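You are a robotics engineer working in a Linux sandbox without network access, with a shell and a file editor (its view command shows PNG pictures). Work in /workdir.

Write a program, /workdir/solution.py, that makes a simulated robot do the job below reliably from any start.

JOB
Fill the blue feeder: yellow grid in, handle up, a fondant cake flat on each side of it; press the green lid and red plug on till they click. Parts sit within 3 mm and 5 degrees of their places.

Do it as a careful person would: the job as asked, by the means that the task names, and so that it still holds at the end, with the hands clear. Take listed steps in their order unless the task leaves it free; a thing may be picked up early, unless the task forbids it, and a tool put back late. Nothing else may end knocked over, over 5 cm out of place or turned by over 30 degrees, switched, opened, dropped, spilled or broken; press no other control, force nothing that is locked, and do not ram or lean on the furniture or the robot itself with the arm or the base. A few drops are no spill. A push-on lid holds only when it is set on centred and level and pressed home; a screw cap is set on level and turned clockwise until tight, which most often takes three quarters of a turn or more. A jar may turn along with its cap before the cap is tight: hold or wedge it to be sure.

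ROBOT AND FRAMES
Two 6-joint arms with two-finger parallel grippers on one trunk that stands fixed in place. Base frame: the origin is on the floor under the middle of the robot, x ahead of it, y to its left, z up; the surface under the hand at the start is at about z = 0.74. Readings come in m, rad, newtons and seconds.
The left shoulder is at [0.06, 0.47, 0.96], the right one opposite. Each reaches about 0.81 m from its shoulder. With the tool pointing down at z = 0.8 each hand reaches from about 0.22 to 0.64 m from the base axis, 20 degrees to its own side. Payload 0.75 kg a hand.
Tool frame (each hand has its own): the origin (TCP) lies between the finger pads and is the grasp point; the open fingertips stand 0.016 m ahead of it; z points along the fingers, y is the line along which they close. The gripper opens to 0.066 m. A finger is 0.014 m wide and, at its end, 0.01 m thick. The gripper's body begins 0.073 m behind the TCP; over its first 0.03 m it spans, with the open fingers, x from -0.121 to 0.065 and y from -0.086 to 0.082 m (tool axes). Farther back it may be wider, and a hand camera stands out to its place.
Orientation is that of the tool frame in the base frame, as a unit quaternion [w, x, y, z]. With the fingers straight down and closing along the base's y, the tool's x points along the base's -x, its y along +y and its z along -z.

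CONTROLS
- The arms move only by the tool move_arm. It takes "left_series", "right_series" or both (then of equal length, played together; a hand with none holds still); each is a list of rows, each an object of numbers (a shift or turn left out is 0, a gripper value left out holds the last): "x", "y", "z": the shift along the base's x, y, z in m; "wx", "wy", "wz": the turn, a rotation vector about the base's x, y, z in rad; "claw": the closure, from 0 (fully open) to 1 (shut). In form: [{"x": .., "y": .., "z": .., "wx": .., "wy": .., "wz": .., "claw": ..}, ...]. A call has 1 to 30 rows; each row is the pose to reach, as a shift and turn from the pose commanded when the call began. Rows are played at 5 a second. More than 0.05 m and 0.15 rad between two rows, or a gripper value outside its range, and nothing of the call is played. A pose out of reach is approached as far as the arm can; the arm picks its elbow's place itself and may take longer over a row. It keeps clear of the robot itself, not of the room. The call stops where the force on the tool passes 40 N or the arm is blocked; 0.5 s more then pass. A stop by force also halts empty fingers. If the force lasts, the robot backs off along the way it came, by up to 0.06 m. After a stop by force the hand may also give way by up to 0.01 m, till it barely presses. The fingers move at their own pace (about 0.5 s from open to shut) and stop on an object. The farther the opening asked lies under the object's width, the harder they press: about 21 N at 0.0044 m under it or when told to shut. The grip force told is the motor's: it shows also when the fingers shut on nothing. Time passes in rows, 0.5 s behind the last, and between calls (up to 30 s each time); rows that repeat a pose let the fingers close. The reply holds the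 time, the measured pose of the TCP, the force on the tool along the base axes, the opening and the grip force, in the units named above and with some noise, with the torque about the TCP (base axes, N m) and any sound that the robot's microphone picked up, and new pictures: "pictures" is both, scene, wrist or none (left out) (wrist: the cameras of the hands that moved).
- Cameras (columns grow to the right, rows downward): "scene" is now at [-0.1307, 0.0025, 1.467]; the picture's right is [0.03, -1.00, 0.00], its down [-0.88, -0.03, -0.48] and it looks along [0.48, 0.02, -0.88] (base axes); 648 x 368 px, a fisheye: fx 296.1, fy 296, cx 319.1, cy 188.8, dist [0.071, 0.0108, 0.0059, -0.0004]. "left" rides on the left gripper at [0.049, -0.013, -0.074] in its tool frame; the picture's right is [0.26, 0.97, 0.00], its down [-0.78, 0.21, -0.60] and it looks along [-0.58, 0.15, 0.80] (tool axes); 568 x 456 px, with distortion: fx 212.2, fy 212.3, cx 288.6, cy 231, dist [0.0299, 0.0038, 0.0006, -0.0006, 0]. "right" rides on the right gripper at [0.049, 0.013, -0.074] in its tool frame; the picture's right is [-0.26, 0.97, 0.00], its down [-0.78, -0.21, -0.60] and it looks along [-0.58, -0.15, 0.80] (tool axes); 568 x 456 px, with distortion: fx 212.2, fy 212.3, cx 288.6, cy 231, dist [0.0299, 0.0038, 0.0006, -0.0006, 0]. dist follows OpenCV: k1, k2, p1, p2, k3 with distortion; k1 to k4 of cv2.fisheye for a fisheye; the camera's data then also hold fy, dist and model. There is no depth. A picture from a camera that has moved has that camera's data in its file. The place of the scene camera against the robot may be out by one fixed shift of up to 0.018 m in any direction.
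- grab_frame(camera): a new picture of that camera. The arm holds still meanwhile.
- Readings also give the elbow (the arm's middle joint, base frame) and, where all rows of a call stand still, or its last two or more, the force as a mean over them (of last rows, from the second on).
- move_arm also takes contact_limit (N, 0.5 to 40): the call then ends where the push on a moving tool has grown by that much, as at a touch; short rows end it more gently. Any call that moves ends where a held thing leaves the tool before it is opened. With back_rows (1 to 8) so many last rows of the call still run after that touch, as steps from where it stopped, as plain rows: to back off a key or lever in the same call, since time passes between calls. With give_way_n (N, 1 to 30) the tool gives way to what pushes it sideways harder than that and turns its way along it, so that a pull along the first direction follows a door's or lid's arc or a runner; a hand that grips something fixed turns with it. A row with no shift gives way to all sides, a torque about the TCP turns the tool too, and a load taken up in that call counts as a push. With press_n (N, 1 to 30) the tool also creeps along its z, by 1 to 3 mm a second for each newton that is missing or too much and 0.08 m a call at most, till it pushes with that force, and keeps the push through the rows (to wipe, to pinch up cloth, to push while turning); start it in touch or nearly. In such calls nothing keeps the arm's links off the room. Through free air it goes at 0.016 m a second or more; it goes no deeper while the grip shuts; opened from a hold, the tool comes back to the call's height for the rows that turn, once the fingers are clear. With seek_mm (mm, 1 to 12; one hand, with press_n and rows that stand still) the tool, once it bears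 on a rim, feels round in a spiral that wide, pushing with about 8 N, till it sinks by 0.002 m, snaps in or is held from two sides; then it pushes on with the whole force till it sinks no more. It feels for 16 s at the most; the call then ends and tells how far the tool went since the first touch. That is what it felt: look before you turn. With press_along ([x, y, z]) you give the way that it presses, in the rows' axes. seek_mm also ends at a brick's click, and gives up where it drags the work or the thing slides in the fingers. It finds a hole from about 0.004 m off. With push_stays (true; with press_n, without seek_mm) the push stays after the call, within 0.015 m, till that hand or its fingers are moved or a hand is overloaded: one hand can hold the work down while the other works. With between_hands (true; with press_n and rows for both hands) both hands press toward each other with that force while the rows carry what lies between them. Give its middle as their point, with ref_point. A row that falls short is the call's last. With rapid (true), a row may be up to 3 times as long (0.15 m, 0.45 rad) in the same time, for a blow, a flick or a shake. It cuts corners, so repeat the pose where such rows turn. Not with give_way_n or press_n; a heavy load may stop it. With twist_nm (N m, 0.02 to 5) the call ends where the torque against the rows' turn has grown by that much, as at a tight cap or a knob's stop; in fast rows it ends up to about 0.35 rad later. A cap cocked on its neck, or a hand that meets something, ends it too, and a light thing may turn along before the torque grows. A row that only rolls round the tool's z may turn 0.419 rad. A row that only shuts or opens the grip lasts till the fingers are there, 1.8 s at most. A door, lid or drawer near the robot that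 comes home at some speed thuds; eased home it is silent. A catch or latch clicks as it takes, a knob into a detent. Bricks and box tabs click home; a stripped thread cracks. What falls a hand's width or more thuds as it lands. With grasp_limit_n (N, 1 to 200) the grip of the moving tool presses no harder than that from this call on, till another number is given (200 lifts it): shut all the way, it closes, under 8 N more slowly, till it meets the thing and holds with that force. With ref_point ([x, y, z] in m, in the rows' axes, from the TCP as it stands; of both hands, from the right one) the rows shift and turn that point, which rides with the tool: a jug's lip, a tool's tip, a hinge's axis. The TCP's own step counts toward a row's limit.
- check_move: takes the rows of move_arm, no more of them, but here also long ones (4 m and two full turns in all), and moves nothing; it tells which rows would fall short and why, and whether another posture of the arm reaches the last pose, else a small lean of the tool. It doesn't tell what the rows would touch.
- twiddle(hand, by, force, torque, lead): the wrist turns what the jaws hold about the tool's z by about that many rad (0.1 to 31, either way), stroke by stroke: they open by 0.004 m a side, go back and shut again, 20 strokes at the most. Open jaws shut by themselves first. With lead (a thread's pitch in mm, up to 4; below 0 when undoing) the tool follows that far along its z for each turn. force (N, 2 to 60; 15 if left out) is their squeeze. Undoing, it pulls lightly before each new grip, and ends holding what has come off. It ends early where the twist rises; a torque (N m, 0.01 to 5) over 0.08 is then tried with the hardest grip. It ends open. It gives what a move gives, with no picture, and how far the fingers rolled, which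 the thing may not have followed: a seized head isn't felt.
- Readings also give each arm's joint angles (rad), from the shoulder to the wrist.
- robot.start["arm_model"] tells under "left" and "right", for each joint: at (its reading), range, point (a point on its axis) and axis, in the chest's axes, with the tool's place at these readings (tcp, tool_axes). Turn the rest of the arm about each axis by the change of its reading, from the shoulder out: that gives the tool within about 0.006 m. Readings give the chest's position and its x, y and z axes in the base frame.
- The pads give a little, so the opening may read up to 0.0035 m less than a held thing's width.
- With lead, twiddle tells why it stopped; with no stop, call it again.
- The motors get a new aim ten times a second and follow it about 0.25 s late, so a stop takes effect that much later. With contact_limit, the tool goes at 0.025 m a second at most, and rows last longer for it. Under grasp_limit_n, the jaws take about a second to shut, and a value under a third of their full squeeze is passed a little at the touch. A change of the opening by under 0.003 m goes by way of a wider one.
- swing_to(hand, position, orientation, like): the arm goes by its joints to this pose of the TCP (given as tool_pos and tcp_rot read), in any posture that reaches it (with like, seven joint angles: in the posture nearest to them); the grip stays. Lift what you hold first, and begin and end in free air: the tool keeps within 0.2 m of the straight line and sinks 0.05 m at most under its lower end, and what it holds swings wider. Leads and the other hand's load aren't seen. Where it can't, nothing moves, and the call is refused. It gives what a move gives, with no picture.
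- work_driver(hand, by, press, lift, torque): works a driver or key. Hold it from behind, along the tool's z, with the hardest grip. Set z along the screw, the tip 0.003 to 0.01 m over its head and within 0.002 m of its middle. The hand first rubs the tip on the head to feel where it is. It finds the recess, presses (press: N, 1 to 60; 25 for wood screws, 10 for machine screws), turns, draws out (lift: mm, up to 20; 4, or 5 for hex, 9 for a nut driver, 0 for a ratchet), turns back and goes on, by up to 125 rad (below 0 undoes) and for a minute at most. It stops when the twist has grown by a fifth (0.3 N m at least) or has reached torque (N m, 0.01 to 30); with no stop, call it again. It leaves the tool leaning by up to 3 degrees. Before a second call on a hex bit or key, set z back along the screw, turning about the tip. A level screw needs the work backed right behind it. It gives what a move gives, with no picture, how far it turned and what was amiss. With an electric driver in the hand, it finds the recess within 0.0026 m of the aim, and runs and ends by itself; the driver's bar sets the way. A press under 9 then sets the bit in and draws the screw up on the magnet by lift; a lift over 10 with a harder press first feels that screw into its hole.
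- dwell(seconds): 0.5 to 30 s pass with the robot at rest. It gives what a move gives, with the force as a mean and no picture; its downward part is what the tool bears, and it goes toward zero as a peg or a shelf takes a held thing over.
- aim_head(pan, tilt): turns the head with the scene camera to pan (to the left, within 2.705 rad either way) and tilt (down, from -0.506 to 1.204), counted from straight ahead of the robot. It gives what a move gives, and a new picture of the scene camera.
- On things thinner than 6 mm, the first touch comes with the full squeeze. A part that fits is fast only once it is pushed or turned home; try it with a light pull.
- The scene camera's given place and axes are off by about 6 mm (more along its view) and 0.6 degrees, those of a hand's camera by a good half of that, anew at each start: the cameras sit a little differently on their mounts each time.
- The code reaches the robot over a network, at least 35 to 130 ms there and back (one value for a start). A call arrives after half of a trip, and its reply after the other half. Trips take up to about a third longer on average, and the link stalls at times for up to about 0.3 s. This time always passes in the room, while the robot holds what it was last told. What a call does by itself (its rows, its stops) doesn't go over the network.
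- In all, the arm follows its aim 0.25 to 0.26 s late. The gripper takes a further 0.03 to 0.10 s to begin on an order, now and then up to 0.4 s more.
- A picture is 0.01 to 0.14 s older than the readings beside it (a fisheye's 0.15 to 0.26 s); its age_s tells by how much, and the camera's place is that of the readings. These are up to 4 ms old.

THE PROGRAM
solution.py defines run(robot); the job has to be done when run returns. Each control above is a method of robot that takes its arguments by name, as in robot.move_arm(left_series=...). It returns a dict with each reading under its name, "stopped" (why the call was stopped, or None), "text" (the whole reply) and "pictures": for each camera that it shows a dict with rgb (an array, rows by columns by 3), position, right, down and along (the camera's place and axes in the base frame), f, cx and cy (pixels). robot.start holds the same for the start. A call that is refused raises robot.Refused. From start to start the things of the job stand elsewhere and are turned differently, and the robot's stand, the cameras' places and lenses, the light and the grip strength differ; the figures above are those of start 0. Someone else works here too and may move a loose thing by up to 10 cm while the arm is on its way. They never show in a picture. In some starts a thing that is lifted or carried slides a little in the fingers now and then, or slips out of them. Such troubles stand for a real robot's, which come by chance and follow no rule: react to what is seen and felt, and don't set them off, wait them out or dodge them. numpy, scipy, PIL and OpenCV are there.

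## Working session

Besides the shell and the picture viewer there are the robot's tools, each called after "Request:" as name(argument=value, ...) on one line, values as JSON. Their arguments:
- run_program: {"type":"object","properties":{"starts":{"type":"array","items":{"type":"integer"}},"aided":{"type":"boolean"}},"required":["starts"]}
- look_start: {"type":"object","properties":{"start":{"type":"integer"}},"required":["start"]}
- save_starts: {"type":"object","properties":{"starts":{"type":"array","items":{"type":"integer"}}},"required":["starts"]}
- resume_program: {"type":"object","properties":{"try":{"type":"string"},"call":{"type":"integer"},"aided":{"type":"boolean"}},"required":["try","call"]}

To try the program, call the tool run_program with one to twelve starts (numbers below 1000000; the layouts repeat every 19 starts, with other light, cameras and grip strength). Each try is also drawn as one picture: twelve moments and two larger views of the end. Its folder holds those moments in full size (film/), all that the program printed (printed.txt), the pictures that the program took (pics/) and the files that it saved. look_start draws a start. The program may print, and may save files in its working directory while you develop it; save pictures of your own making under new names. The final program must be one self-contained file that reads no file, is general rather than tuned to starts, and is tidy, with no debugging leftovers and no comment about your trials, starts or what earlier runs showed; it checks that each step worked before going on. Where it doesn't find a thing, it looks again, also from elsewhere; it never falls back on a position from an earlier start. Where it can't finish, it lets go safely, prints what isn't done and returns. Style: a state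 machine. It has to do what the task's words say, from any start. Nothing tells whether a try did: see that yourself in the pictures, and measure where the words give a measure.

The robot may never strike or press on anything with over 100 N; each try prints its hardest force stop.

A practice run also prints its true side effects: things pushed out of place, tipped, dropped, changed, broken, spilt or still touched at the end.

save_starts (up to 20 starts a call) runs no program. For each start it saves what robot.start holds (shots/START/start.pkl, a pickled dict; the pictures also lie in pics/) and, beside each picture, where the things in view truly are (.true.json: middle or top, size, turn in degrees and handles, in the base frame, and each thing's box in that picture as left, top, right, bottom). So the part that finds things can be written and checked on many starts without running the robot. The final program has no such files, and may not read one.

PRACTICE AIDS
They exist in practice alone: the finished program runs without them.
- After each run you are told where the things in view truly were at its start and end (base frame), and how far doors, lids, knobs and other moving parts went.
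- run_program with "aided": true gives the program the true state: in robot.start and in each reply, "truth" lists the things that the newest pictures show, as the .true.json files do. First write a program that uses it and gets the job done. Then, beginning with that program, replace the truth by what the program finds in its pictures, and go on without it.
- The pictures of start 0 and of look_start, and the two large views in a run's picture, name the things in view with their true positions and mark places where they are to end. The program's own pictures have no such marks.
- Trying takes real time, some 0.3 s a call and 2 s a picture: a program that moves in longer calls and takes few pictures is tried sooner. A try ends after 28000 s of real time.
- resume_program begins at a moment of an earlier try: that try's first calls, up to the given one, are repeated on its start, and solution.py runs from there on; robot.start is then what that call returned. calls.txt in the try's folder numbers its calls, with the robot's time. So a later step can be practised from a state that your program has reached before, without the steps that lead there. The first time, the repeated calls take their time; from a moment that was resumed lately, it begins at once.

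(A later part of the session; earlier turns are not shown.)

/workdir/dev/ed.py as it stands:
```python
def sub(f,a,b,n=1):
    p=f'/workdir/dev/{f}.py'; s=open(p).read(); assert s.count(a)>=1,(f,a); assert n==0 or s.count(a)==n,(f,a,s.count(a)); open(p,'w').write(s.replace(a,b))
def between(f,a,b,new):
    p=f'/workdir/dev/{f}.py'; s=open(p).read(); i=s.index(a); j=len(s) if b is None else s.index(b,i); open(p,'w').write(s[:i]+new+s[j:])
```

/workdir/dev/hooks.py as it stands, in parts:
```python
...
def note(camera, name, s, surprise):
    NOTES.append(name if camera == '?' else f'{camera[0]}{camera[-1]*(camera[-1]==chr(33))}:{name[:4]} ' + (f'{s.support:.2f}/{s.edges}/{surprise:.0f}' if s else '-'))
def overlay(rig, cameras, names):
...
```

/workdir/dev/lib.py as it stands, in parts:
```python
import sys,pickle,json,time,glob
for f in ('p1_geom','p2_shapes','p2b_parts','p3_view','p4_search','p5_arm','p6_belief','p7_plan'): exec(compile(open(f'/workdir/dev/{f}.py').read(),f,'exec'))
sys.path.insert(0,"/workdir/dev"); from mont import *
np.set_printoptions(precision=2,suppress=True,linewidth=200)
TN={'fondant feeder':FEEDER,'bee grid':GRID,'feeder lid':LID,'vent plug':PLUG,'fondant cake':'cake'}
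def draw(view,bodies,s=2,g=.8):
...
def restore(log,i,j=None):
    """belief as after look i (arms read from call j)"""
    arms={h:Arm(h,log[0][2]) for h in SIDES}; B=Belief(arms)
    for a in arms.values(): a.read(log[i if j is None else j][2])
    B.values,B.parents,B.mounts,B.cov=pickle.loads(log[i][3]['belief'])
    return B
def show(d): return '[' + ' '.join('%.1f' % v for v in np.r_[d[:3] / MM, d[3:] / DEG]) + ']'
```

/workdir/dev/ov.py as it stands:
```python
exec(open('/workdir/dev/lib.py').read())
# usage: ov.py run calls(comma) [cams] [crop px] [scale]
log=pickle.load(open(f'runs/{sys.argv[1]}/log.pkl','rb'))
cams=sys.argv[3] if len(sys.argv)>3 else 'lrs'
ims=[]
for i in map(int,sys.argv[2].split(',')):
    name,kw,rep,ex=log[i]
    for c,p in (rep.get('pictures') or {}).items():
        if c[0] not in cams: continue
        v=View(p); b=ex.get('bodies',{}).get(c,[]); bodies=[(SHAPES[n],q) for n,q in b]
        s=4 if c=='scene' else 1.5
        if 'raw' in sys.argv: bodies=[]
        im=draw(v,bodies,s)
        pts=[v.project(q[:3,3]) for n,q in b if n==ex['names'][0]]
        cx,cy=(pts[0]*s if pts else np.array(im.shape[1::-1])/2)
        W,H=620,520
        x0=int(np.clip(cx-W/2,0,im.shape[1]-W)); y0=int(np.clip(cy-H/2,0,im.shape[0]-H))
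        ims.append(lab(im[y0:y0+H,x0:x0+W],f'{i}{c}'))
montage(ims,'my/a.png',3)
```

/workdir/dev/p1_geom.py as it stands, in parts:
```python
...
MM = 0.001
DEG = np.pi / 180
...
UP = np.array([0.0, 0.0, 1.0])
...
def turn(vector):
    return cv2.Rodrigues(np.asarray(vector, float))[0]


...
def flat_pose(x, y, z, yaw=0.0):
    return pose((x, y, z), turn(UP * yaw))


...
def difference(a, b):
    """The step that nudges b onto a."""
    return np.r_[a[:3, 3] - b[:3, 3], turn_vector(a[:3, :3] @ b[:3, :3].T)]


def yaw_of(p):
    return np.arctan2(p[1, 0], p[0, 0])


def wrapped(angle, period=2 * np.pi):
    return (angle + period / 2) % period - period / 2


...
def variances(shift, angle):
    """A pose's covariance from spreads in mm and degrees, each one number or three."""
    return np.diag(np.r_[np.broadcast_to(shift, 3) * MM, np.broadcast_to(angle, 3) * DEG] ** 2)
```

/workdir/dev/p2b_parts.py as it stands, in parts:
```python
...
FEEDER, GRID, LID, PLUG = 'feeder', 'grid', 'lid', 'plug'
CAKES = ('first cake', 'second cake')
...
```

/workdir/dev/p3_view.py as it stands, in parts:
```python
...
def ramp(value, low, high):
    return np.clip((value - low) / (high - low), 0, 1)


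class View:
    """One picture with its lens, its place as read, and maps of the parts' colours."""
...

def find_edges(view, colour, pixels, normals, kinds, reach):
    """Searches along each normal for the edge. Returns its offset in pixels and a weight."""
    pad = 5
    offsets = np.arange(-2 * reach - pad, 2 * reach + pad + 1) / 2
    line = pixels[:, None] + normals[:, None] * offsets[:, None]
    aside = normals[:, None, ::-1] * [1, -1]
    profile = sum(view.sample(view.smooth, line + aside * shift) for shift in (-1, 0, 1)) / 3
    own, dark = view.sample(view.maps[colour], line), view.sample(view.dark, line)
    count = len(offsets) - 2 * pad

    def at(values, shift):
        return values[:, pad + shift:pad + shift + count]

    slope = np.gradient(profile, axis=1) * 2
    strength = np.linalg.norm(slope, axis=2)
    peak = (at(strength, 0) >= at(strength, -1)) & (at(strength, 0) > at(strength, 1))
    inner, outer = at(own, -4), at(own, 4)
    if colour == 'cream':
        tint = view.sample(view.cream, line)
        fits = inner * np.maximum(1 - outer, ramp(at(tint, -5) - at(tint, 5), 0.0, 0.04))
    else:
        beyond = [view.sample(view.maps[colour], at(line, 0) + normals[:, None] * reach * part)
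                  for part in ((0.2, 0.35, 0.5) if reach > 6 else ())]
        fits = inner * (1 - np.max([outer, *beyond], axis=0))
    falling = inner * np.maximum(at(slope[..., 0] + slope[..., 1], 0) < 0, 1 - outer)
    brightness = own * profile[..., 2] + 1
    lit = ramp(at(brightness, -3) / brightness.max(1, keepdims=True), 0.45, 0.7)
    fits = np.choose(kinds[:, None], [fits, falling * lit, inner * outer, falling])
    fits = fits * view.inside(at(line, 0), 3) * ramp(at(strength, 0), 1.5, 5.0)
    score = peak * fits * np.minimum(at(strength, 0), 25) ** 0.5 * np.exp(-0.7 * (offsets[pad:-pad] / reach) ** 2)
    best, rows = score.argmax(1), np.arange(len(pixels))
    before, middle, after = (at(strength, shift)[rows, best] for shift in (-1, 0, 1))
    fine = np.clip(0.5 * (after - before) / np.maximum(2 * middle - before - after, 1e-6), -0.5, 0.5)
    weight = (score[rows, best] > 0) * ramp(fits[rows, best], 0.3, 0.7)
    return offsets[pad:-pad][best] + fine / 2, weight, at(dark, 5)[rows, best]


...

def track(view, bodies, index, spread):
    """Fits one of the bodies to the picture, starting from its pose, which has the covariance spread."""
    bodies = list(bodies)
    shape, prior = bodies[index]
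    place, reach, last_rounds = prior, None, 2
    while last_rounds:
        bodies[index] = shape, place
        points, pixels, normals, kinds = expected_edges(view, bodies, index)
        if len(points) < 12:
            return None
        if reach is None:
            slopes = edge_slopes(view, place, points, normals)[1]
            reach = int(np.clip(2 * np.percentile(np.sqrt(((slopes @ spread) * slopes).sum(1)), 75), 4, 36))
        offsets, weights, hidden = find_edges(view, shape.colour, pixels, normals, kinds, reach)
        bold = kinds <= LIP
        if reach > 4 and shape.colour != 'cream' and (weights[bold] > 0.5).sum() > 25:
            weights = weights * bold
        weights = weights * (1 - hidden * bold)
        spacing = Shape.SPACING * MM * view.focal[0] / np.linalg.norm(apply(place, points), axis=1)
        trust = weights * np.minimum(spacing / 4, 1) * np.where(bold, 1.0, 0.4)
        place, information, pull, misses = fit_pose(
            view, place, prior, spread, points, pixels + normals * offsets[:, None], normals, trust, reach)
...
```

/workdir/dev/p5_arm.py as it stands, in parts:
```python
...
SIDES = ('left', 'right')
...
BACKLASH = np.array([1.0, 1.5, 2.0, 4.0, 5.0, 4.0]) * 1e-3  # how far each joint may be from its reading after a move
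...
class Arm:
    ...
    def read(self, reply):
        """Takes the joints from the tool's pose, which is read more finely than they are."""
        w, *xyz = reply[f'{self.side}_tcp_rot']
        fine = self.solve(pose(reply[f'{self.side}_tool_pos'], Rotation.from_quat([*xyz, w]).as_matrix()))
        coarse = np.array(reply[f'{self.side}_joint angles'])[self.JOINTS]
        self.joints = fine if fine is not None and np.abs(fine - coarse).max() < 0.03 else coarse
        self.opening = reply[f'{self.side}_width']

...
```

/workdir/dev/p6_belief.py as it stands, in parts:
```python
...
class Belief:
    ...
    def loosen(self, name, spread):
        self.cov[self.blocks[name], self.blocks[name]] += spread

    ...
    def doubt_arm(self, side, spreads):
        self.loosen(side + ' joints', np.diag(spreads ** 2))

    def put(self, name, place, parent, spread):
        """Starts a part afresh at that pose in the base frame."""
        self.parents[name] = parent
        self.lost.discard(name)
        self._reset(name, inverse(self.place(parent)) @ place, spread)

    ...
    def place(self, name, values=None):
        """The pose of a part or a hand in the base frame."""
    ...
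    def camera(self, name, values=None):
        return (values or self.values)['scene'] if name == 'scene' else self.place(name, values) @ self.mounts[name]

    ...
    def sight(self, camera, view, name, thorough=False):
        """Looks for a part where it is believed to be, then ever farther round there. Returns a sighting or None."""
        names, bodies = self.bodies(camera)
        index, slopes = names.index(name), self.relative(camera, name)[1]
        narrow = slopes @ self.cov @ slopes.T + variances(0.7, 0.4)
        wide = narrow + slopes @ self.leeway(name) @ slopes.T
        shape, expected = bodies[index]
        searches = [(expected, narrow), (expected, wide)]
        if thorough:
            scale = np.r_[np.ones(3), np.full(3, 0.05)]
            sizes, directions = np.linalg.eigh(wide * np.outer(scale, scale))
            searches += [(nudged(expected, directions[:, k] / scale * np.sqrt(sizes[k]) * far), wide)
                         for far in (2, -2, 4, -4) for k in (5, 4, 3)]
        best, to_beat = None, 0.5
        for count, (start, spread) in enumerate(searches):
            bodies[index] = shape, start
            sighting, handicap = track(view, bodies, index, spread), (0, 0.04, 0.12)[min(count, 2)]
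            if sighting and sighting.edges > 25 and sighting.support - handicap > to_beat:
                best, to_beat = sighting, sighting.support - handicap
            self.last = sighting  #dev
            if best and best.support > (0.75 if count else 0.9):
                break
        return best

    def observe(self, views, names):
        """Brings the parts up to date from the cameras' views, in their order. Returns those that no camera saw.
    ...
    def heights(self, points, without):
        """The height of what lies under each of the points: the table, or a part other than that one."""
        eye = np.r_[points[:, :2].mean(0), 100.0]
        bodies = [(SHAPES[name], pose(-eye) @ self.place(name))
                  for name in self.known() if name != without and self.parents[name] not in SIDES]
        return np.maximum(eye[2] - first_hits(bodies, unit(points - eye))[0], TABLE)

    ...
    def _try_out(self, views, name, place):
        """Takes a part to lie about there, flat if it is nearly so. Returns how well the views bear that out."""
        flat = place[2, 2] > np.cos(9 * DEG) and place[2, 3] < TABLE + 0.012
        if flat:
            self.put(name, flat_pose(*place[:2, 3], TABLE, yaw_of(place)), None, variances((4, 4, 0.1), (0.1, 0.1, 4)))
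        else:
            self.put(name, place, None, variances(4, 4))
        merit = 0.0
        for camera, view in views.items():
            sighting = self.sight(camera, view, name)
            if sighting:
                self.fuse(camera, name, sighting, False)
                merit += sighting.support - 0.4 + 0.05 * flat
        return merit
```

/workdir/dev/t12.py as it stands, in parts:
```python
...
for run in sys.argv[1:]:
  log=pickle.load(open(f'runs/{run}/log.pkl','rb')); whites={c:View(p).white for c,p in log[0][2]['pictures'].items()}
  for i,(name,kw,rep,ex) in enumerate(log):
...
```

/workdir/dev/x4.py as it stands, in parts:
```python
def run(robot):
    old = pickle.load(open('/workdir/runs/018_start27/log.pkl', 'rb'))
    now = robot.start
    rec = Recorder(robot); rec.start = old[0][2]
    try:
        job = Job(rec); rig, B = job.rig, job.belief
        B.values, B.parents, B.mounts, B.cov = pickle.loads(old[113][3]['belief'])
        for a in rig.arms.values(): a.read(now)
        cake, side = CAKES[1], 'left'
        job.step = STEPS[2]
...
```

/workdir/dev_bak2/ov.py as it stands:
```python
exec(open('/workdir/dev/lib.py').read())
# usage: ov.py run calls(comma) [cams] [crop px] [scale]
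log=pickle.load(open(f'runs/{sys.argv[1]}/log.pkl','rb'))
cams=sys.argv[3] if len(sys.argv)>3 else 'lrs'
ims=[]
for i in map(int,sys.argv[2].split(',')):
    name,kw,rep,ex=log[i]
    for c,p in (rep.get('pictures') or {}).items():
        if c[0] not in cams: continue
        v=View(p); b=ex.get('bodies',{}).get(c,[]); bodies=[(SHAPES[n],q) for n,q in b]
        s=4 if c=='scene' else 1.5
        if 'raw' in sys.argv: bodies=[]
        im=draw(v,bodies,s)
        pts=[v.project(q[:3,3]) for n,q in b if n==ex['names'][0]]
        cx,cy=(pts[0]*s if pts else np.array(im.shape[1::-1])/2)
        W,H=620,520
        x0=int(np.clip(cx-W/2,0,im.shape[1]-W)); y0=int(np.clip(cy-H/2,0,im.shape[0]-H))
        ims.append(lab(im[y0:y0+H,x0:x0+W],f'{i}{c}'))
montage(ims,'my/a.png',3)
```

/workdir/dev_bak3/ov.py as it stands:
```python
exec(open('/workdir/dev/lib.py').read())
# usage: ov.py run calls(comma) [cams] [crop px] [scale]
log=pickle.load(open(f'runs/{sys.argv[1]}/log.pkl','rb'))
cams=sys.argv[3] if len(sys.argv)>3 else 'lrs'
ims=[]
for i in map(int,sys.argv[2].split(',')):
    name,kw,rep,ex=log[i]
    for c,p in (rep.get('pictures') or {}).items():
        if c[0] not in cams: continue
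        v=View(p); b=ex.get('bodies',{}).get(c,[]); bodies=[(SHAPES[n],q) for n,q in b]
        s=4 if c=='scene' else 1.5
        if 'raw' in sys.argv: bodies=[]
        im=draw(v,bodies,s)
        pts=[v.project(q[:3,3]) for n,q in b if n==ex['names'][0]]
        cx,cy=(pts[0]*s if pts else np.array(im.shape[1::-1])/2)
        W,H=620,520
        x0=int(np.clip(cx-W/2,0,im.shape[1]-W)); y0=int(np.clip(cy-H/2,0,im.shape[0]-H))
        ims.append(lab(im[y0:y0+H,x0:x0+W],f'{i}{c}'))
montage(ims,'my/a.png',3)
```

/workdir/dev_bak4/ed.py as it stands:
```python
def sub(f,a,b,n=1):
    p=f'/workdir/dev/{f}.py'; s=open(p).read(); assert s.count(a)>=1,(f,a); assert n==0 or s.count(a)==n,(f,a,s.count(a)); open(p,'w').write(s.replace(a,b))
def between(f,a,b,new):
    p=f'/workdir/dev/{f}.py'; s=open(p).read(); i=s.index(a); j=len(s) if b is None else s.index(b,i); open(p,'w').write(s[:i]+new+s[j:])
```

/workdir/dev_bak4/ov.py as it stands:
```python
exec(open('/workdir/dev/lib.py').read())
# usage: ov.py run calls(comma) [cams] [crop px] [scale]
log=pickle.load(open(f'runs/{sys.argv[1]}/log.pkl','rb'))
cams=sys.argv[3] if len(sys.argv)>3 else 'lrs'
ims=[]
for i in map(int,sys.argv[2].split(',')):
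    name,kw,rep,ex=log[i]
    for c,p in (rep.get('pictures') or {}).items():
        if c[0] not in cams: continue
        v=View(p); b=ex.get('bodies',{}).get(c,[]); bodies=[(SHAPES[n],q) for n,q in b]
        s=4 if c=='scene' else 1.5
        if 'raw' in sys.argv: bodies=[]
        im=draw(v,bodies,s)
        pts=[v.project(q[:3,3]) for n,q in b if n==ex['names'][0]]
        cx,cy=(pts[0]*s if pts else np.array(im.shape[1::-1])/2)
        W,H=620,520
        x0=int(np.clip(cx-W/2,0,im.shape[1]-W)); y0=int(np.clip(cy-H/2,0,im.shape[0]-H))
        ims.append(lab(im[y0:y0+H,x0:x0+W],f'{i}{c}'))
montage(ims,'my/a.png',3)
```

```bash
cd /workdir && cut -c1-420 runs/020_start38/trace.txt | grep -vE "steer|in hand \[|grip error|width" | sed -n '/DROP/,$p' | head -150
```

```text
 22    DROP grid late 15 15
 24 TROUBLE dropped for the test
 24 == recover grid
 25 == locate grid
 27    see r:feed 0.87/357/5  s:feed 0.80/122/1  l:feed 0.75/248/3
 28    see grid[348.9 62.8 0.0 -0.0 0.0 89.9]0.46  grid[347.0 61.5 0.0 -0.0 0.0 89.9]0.44  grid[350.6 59.8 21.5 16.9 -9.2 81.3]0.00  grid[353.5 60.1 31.6 21.7 -13.7 79.7]0.00  grid[355.7 60.2 39.7 25.6 -16.8 78.3]0.00  grid[332.7 62.4 23.5 27.5 -1.5 82.6]0.00  grid[354.6 58.0 38.5 1.5 2.7 85.8]0.00  grid[361.1 86.3 57.6 -1.1 0.4 86.0]0.00
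 28    searched ['left', 'right', 'scene'] missing [] EST [349.  63. 763.] tilt 0 TRUE [(339, 65, 767, 0)]
 28 == check grid
 29    see r:feed 0.93/320/1  r:grid 0.67/35/-1  s:feed 0.91/130/1  s:grid 0.33/15/-1  l:feed 0.90/243/2  l:grid 0.91/384/20
 29 FINAL offset grid [1.1 -0.4 0.8 -0.0 0.6 -0.1] TRUE 1.0 0.1 z767 yaw0 feeder [339, 64, 767]
 29 == choose grid
 29 plan first cake left 0.0 tilt 0
 29 == approach first cake
 32    see l:firs 0.89/88/1
 32 == reach first cake
 34    see l:firs 0.81/80/1
 40    see l:firs 0.79/78/1
 40 == grasp first cake
 43    see l:firs 0.88/78/0
 43 == carry first cake
 45    see r:feed 0.95/247/2  s:feed 0.92/176/2  l:feed 0.00/0/-1
 45    DROP first cake late 18 22
 47 TROUBLE dropped for the test
 47 == recover first cake
 48 == locate first cake
 50    see r:feed 0.96/242/507  s:feed 0.88/160/1  l:feed 0.83/300/1
 51    see first cake[380.6 48.1 0.0 0.0 0.0 -97.0]1.12  first cake[393.6 41.7 27.6 62.7 -85.2 -71.4]0.98  first cake[354.7 49.3 25.0 -63.1 72.0 -86.0]0.99  first cake[371.6 43.5 10.6 -2.0 -10.3 -104.4]0.92  first cake[379.7 47.8 0.0 0.0 0.0 -97.3]1.12  first cake[374.5 50.9 23.7 26.1 16.8 -92.2]0.38  first cake[384.0 418.4 18.9 5.9 38.8 159.8]0.38  first cake[373.8 54.9 21.2 8.9 5.8 -94.3]0.53
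 51    searched ['left', 'right', 'scene'] missing [] EST [381.  48. 759.] tilt 0 TRUE [(369, 48, 766, 0), (406, 470, 759, 0)]
 51 == check first cake
 52    see r:feed 0.97/240/2  r:firs 0.90/54/9  s:feed 0.87/160/1  s:firs 0.89/51/0  l:feed 0.82/300/0  l:firs 0.33/34/-1
 52 FINAL offset first cake [-2.8 -0.8 -0.1 -0.0 0.0 0.2] TRUE -4.4 1.7 z766 yaw-0 feeder [340, 56, 767]
 52 == mend first cake
 57    see r:feed 0.97/217/2  s:feed 0.92/148/1  l:feed 0.91/137/0
 65    press 6 [-0.8, 1.1, 13.8] [0.3719, 0.0483, 0.8025]
 94 == check first cake
 95    see r:feed 0.94/226/0  r:firs 0.89/53/1  s:feed 0.90/155/1  s:firs 0.91/50/0  l:feed 0.79/136/0  l:firs 0.57/23/-1
 95 FINAL offset first cake [-0.1 1.1 -0.0 -0.0 0.0 0.5] TRUE -1.6 3.1 z766 yaw1 feeder [340, 56, 767]
 95 == choose first cake
 95 plan second cake left 0.0 tilt 0
 95 == approach second cake
 99    see l:seco 0.84/83/2
 99 == reach second cake
101    see l:seco 0.79/78/2
105    see l:seco 0.72/71/0
105 == grasp second cake
108    see l:seco 0.83/72/0
108 == carry second cake
110    see r:feed 0.95/315/2  s:feed 0.91/172/1  l:feed -
110    DROP second cake late 27 30
112 TROUBLE dropped for the test
112 == recover second cake
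113 == locate second cake
115    see r:feed 0.96/318/2  s:feed 0.92/169/1  l:feed -
116    see second cake[427.6 258.0 -0.0 0.0 0.0 36.2]1.54  second cake[427.6 257.0 -0.0 -0.0 0.0 36.1]1.51  second cake[425.9 256.2 0.0 -0.0 0.0 36.1]1.49  second cake[412.8 269.6 23.7 86.9 28.7 28.2]0.91  second cake[414.0 270.9 22.1 86.3 30.0 27.3]1.13  second cake[431.1 236.3 26.5 -83.6 -27.6 29.1]1.04  second cake[430.4 236.0 30.9 -85.6 -27.1 29.9]1.03  second cake[433.7 259.0 15.6 16.5 -22.0 30.4]0.36
116    searched ['left', 'right', 'scene'] missing [] EST [428. 258. 759.] tilt 0 TRUE [(368, 51, 766, 0), (421, 261, 759, 0)]
116 == choose second cake
116 plan second cake left 0.0 tilt 0
116 == approach second cake
119    see l:seco 0.84/83/3
119 == reach second cake
121    see l:seco 0.83/82/2
128    see l:seco 0.78/77/2
128 == grasp second cake
131    see l:seco 0.79/69/1
131 == carry second cake
132    see r:feed 0.96/320/2  s:feed 0.92/172/1  l:feed -
134    see l:seco 0.83/74/1  r:seco 0.77/107/1  r:feed 0.98/274/1  s:seco 0.33/40/-1  s:feed 0.92/114/1  l:feed 0.90/91/4
134 == align second cake
140    see l:seco 0.89/77/2  r:seco 0.77/119/0  r:feed 0.98/261/1  s:seco 0.22/34/-1  s:feed 0.91/89/1  l:feed 0.89/66/1
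140 == lower_cake second cake
148    see l:seco 0.84/73/1  r:seco 0.46/59/-1  r:feed 0.97/265/1  s:seco 0.05/11/-1  s:feed 0.89/80/0  l:feed 0.92/121/0
148    tips 4.7 off 0.43
148 == release second cake
150 == check second cake
151    see r:feed 0.86/291/3  r:seco 0.90/44/1  s:feed 0.73/114/1  s:seco 0.79/27/0  l:feed 0.81/209/0  l:seco 0.43/39/-1
151 FINAL offset second cake [1.5 -0.1 0.0 0.0 -0.0 -0.1] TRUE 1.1 0.9 z766 yaw0 feeder [340, 56, 767]
151 == choose second cake
151 plan lid right 1.0 tilt -10
151 == approach lid
157    see r:lid 0.82/167/5
157 == reach lid
159    see r:lid 0.84/187/1
166    see r:lid 0.91/186/1
166 == grasp lid
169    see r:lid 0.87/174/0
169 == carry lid
173    see l:feed 0.92/301/3  s:feed 0.80/159/2  r:feed 0.94/117/1
173    DROP lid late 23 30
175 TROUBLE dropped for the test
175 == recover lid
176 == locate lid
178    see l:feed 0.71/230/1  s:feed 0.76/147/1  r:feed 0.21/60/-1
179    see lid[367.8 -38.8 32.6 27.7 0.5 3.0]1.61  lid[367.8 -38.8 32.5 -0.8 42.4 -171.8]1.60  lid[368.4 -37.4 33.1 -0.7 42.6 -171.7]1.63  lid[360.0 -46.2 26.4 19.3 -21.6 93.7]0.59  lid[361.7 -43.7 28.0 19.2 -21.8 94.4]0.60  lid[364.4 -39.0 31.3 19.0 -22.8 95.8]0.40  lid[366.8 -41.1 31.6 -0.9 42.1 -171.9]1.54  lid[371.4 -27.4 40.4 19.0 -24.8 98.3]0.32
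179    searched ['left', 'right', 'scene'] missing [] EST [369. -44. 785.] tilt 28 TRUE [(365, -41, 785, 28)]
179 == choose lid
179 plan lid right 2.8 tilt 15
179 == approach lid
182    see r:lid 0.78/236/0
182 == reach lid
184    see r:lid 0.91/174/6
190    see r:lid 0.94/162/1
190 == grasp lid
193    see r:lid 0.94/156/1
193 == carry lid
195    see l:feed 0.90/285/1  s:feed 0.79/144/2  r:feed -
197    see r:lid 0.82/135/0  l:lid 0.88/266/11  l:feed 0.96/249/5  s:lid 0.75/79/2  s:feed 0.83/99/0  r:feed -
197 == align lid
201    see r:lid 0.88/133/2  l:lid 0.86/290/4  l:feed 0.81/186/3  s:lid 0.92/99/2  s:feed 0.94/74/0  r:feed -
201 == lower lid
209    see r:lid 0.88/139/0  l:lid 0.86/288/3  l:feed 0.96/152/1  s:lid 0.90/84/2  s:feed 0.92/60/0  r:feed -
209 == press lid
210    TEXT heard: snap
210    press 16 [-3.5, -7.8, 21.0] [0.3389, 0.053, 0.8147]
211 == release lid
213 == check lid
214    see l:feed 0.96/148/1  l:lid 0.91/298/0  s:feed 0.92/58/0  s:lid 0.89/158/2  r:feed -  r:lid 0.81/191/2
214 FINAL offset lid [-0.2 0.1 -0.1 -0.2 -0.0 -0.1] TRUE 0.0 0.0 z800 yaw0 feeder [340, 55, 767]
214 == choose lid
214 plan plug right 1.2 tilt 15
214 == approach plug
218    see r:plug 0.92/77/2
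218 == reach plug
220    see r:plug 0.89/70/1
226    see r:plug 0.88/67/1
226 == grasp plug
229    see r:plug 0.79/62/1
229 == carry plug
231    see l:lid 0.95/312/0  s:lid 0.90/177/2  r:lid -
234    see r:plug 0.74/50/0  l:plug 0.83/48/2  l:lid 0.97/296/1  s:plug 0.00/0/-1  s:lid 0.91/134/2  r:lid 0.91/156/9
234 == align plug
234    DROP plug over 1 4
236 TROUBLE dropped for the test
236 == recover plug
237 == locate plug
239    see l:lid 0.71/217/0  s:lid 0.80/110/1  r:lid 0.69/168/0
240    see plug[344.2 51.8 66.5 0.6 -1.0 157.3]0.94  plug[345.6 52.7 93.9 26.8 177.3 2.3]0.63  plug[344.2 51.5 66.7 0.3 -0.3 11.3]0.97  plug[331.4 48.5 82.0 118.4 47.9 111.8]0.70  plug[357.7 54.2 82.4 -0.1 -86.6 14.8]0.68  plug[331.2 54.9 81.7 123.5 -12.5 118.5]0.38  plug[344.1 51.2 66.5 0.7 1.8 169.9]0.90  plug[344.3 48.5 67.2 -11.4 -2.2 -9.2]0.61
240    searched ['left', 'right', 'scene'] missing [] EST [344.  51. 818.] tilt 0 TRUE [(340, 55, 818, 0)]
240 == choose plug
240 plan plug left 0.0 tilt 0
240 == approach plug
247    see l:plug 0.87/68/1
247 == reach plug
249    see l:plug 0.89/73/1
255    see l:plug 0.89/75/0
255 == grasp plug
258    see l:plug 0.67/52/0
258 == carry plug
261    see r:lid 0.77/315/2  s:lid 0.72/122/1  l:lid 0.94/154/2
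263    see l:plug 0.70/54/0  r:plug 0.87/81/2  r:lid 0.73/301/1  s:plug 0.68/35/0  s:lid 0.73/124/0  l:lid 0.88/137/1
263 == align plug
```

```bash
cd /workdir && cat dev/ov2.py | head -12; python3 dev/ov.py 020_start38 95,151 lrs
```

```text
exec(open('/workdir/dev/lib.py').read())
# usage: ov2.py run call cam x0 y0 x1 y1 scale [names]
log=pickle.load(open(f'runs/{sys.argv[1]}/log.pkl','rb')); i=int(sys.argv[2]); c=sys.argv[3]
x0,y0,x1,y1=map(int,sys.argv[4:8]); s=float(sys.argv[8])
name,kw,rep,ex=log[i]; v=View(rep['pictures'][c]); b=ex['bodies'][c]; bodies=[(SHAPES[n],q) for n,q in b]
raw=draw(v,[],s); im=raw.copy()
cols={FEEDER:(0,255,255),GRID:(255,0,0),CAKES[0]:(255,0,255),CAKES[1]:(255,128,255),LID:(255,255,0),PLUG:(255,255,255)}
for k,(n,q) in enumerate(b):
    try: pts,px,nn,kk=expected_edges(v,bodies,k)
    except Exception: continue
    for p in px: cv2.circle(im,tuple(np.round(((p+.5)*s-.5)*8).astype(int)),10,cols[n],-1,cv2.LINE_AA,3)
sl=np.s_[int(y0*s):int(y1*s),int(x0*s):int(x1*s)]
```

View /workdir/my/a.png

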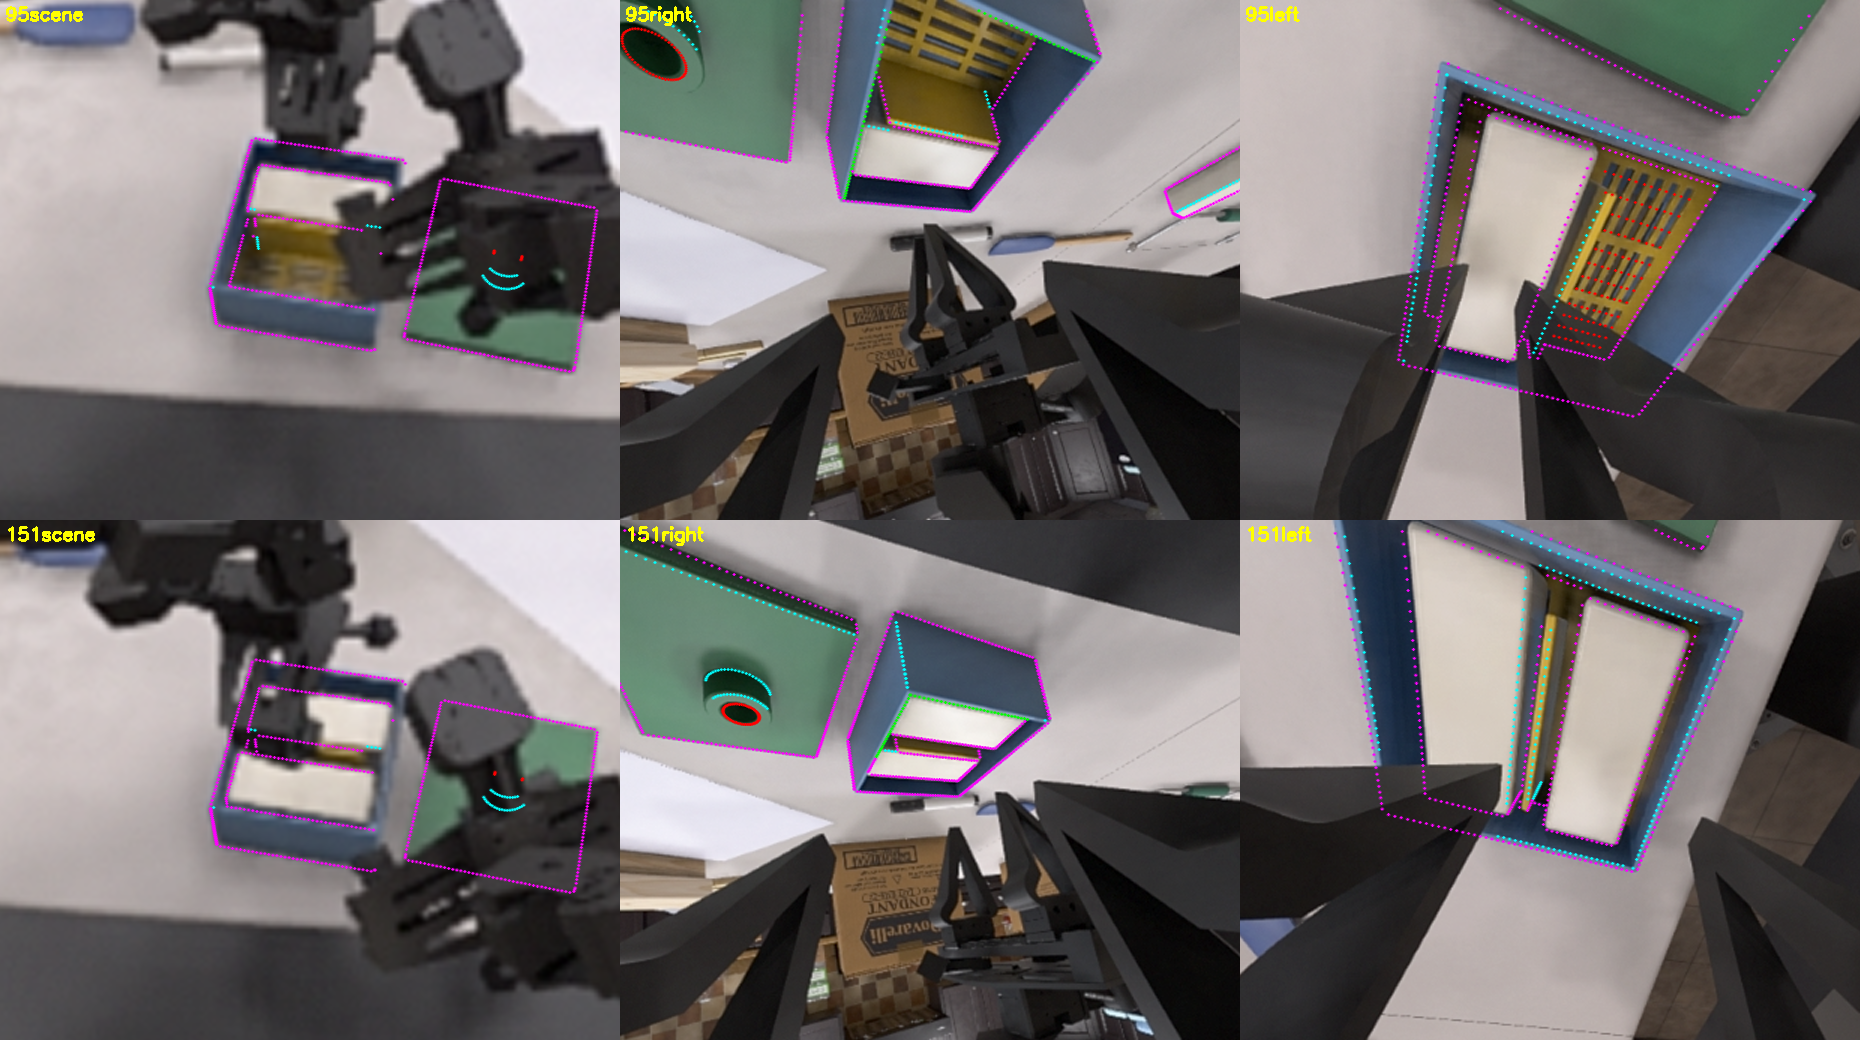

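```bash
cd /workdir && python3 dev/ov2.py 020_start38 95 left 130 20 450 290 3
```

```text
(no output)
```

View /workdir/my/a.png

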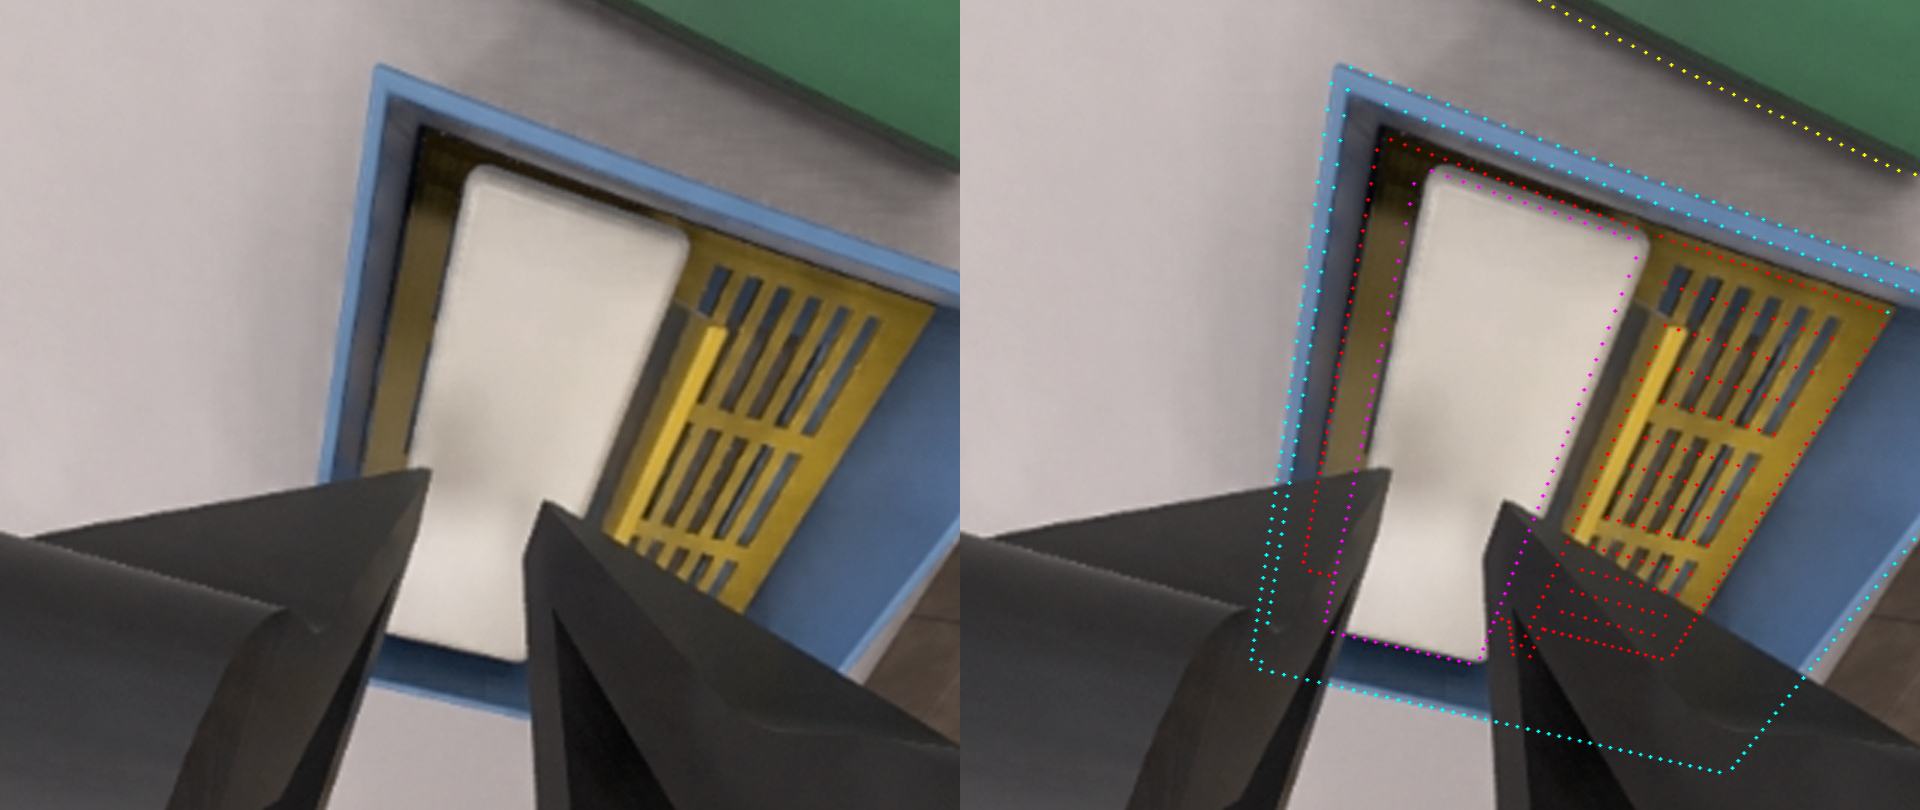

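```bash
cd /workdir && cat > /tmp/e5.py <<'EOF'
exec(open('/workdir/dev/ed.py').read())
sub('p3_view', "def find_edges(view, colour, pixels, normals, kinds, reach):", "def find_edges(view, colour, pixels, normals, kinds, reach, shaded=False):")
sub('p3_view', '''    """Searches along each normal for the edge. Returns its offset in pixels and a weight."""''', '''    """Searches along each normal for the edge. Returns its offset in pixels, a weight and how dark it is beyond.

    Round a shaded part, what is dark is taken for shade and not for a finger.
    """''')
sub('p3_view', """        fits = inner * np.maximum(1 - outer, ramp(at(tint, -5) - at(tint, 5), 0.0, 0.04))
""", """        fits = inner * np.maximum(1 - outer, ramp(at(tint, -5) - at(tint, 5), 0.0, 0.04))
        if shaded:
            fits = inner * ramp(at(profile[..., 2], -5) / (at(profile[..., 2], 5) + 1), 1.15, 1.5)
""")
sub('p3_view', "weight, at(dark, 5)[rows, best]", "weight, at(dark, 5)[rows, best] * (not shaded)")
sub('p3_view', "def track(view, bodies, index, spread):", "def track(view, bodies, index, spread, shaded=False):")
sub('p3_view', "find_edges(view, shape.colour, pixels, normals, kinds, reach)", "find_edges(view, shape.colour, pixels, normals, kinds, reach, shaded)")
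sub('p6_belief', "        best, to_beat = None, 0.5\n", "        best, to_beat, shaded = None, 0.5, name in CAKES and self.parents[name] == FEEDER\n")
sub('p6_belief', "track(view, bodies, index, spread), (0, 0.04", "track(view, bodies, index, spread, shaded), (0, 0.04")
between('p6_belief', "        flat = place[2, 2]", "        else:\n            self.put(name, place, None", """        floor = self.heights(place[None, :3, 3], name)[0]
        flat = place[2, 2] > np.cos(9 * DEG) and -4 * MM < place[2, 3] - floor < 10 * MM
        if flat:
            self.put(name, flat_pose(*place[:2, 3], floor, yaw_of(place)), None, variances((4, 4, 0.5), (0.3, 0.3, 4)))
""")
EOF
python3 /tmp/e5.py; cat > dev/t13.py <<'EOF'
exec(open('/workdir/dev/lib.py').read())
# replays the checks of cakes
NOTES=[]
def note(camera,name,s,surprise): NOTES.append(f'{camera[0]}{camera[-1]*(camera[-1]==chr(33))}:{name[:4]} ' + (f'{s.support:.2f}/{s.edges}/{surprise:.0f}' if s else '-'))
E=[]
for run in sys.argv[1:]:
  log=pickle.load(open(f'runs/{run}/log.pkl','rb'))
  if run.startswith('019'): log[0]=pickle.load(open('runs/018_start27/log.pkl','rb'))[0]
  whites={c:View(p).white for c,p in log[0][2]['pictures'].items()}
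  for i,(_,kw,rep,ex) in enumerate(log):
    names=ex.get('names',())
    if len(names)!=2 or names[0]!=FEEDER or names[1] not in CAKES or not rep.get('truth'): continue
    cake=names[1]; B=restore(log,i)
    if B.parents[cake]!=FEEDER or (run.startswith('019') and i not in (1,4,41,43,65,67,84,86,107)): continue
    inh=B.values[cake]; seat=flat_pose(0,np.sign(inh[1,3])*.0315,.0067,np.round(yaw_of(inh)/np.pi)*np.pi)
    B.put(cake,B.place(FEEDER)@seat,FEEDER,variances((2.5,2.5,.3),(.3,.3,2))); B.loosen(FEEDER,variances((3,3,0),(0,0,2)))
    for s in SIDES: B.doubt_arm(s,BACKLASH)
    B.observe({c:View(rep['pictures'][c],whites[c]) for c in ex['bodies']},[FEEDER,cake])
    T=rep['truth']; h=[t for t in T if t['name']=='fondant feeder'][0]; mine=yaw_of(B.place(FEEDER)); yaw=mine+wrapped(h['yaw']*DEG-mine,np.pi)
    tr=min((turn(-UP*yaw)@(np.array(p['centre'])-h['centre'])-seat[:3,3] for p in T if 'cake' in p['name']),key=lambda o:np.hypot(*o[:2]))
    d=difference(B.values[cake],seat); E.append((d[:2]-tr[:2])*1e3)
    print(run,i,show(d),tr[:2]*1e3,E[-1],'  '.join(n for n in NOTES if 'feed' not in n)); NOTES.clear()
print(np.sqrt((np.array(E)**2).mean(0)))
EOF
python3 dev/t13.py 016_start22 017_start21 018_start27 018_start29 018_start34 019_start27 020_start38
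```

```text
016_start22 149 [2.4 0.0 -0.2 -0.1 -0.1 0.2] [1.  0.5] [ 1.41 -0.46] l:firs 0.90/74/18  r:firs 0.91/76/3  s:firs 0.81/49/1
016_start22 221 [-0.8 0.8 0.3 0.1 0.0 0.2] [-1.   0.5] [0.25 0.32] l:seco 0.91/59/0  r:seco 0.87/79/9  s:seco 0.79/44/2
017_start21 97 [-2.0 -0.6 -0.1 0.1 0.2 0.7] [-1.56  0.48] [-0.45 -1.08] l:firs 0.89/76/19  r:firs 0.90/47/6  s:firs 0.91/63/0
017_start21 152 [0.2 -0.8 0.3 -0.0 -0.0 -0.5] [-0.44 -0.51] [ 0.64 -0.31] l:seco 0.88/59/0  r:seco 0.87/74/8  s:seco 0.82/56/1
018_start27 88 [-0.5 -0.6 0.1 0.0 -0.0 -0.1] [-1.16 -0.51] [ 0.69 -0.05] r:firs 0.88/47/0  s:firs 0.88/42/0  l:firs 0.70/74/4
018_start29 91 [1.7 -0.3 0.0 0.0 -0.1 0.6] [2.54 0.54] [-0.87 -0.85] r:firs 0.88/59/2  s:firs 0.66/42/0  l:firs 0.87/90/10
018_start29 130 [0.4 0.6 -0.0 -0.0 -0.1 0.4] [0.44 0.51] [-0.03  0.08] r:seco 0.87/39/1  s:seco 0.70/15/-1  l:seco 0.90/89/7
018_start34 235 [-0.8 -1.3 0.1 0.1 -0.1 -0.3] [-1.73 -1.4 ] [0.91 0.07] r:seco 0.91/55/1  s:seco 0.75/53/1  l:seco 0.91/108/3
018_start34 273 [0.6 0.5 -0.0 -0.0 -0.1 0.1] [-0.25  1.09] [ 0.8 -0.6] r:firs 0.90/58/0  s:firs 0.84/61/1  l:firs 0.95/94/3
019_start27 1 [-0.6 -0.5 0.1 0.0 0.2 -0.4] [-0.83  0.37] [ 0.26 -0.82] r:seco 0.91/55/1  s:seco 0.81/42/0  l:seco 0.94/76/15
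019_start27 4 [-1.2 -0.4 0.1 0.0 0.2 -0.5] [-0.83  0.37] [-0.37 -0.76] r:seco 0.91/57/1  s:seco 0.81/40/0  l:seco 0.91/81/17
019_start27 41 [3.3 -0.5 0.1 -0.0 0.2 -0.7] [4.16 0.72] [-0.81 -1.24] r:seco 0.88/64/4  s:seco 0.30/27/-1  l:seco 0.89/71/30
019_start27 43 [2.7 0.7 0.1 -0.0 0.3 -0.6] [4.16 0.72] [-1.45  0.01] r:seco 0.88/62/4  s:seco 0.32/27/-1  l:seco 0.92/67/13
019_start27 65 [3.8 4.1 -0.0 0.0 0.1 -0.6] [3.74 6.7 ] [ 0.11 -2.61] r:seco 0.87/62/7  s:seco 0.45/27/-1  l:seco 0.90/73/68
019_start27 67 [3.6 4.1 -0.0 0.0 0.0 -0.5] [3.74 6.7 ] [-0.16 -2.61] r:seco 0.85/61/7  s:seco 0.32/27/-1  l:seco 0.89/74/74
019_start27 84 [0.2 5.3 -0.1 0.0 -0.2 -0.2] [-0.39  8.42] [ 0.57 -3.11] r:seco 0.87/48/5  s:seco 0.75/32/1  l:seco 0.71/59/38
019_start27 86 [-0.7 6.2 0.3 -0.0 -0.1 -0.4] [-0.39  8.42] [-0.27 -2.2 ] r:seco 0.88/48/5  s:seco 0.78/41/1  l:seco 0.78/48/5
019_start27 107 [0.3 4.5 0.1 0.0 0.1 0.3] [1.88 4.57] [-1.6  -0.05] r:seco 0.87/55/3  s:seco 0.58/35/1  l:seco 0.80/69/22
020_start38 52 [-4.7 1.1 0.1 -0.0 0.0 0.0] [-4.41  1.74] [-0.26 -0.66] r:firs 0.90/51/2  s:firs 0.89/51/0  l:firs 0.93/95/19
020_start38 95 [-0.7 2.4 0.1 -0.1 0.1 0.5] [-1.55  3.1 ] [ 0.87 -0.69] r:firs 0.89/53/0  s:firs 0.91/50/0  l:firs 0.85/63/8
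020_start38 151 [0.8 0.3 0.0 -0.1 -0.1 -0.2] [1.06 0.87] [-0.25 -0.52] r:seco 0.90/47/1  s:seco 0.79/38/0  l:seco 0.93/94/6
[0.76 1.29]
```

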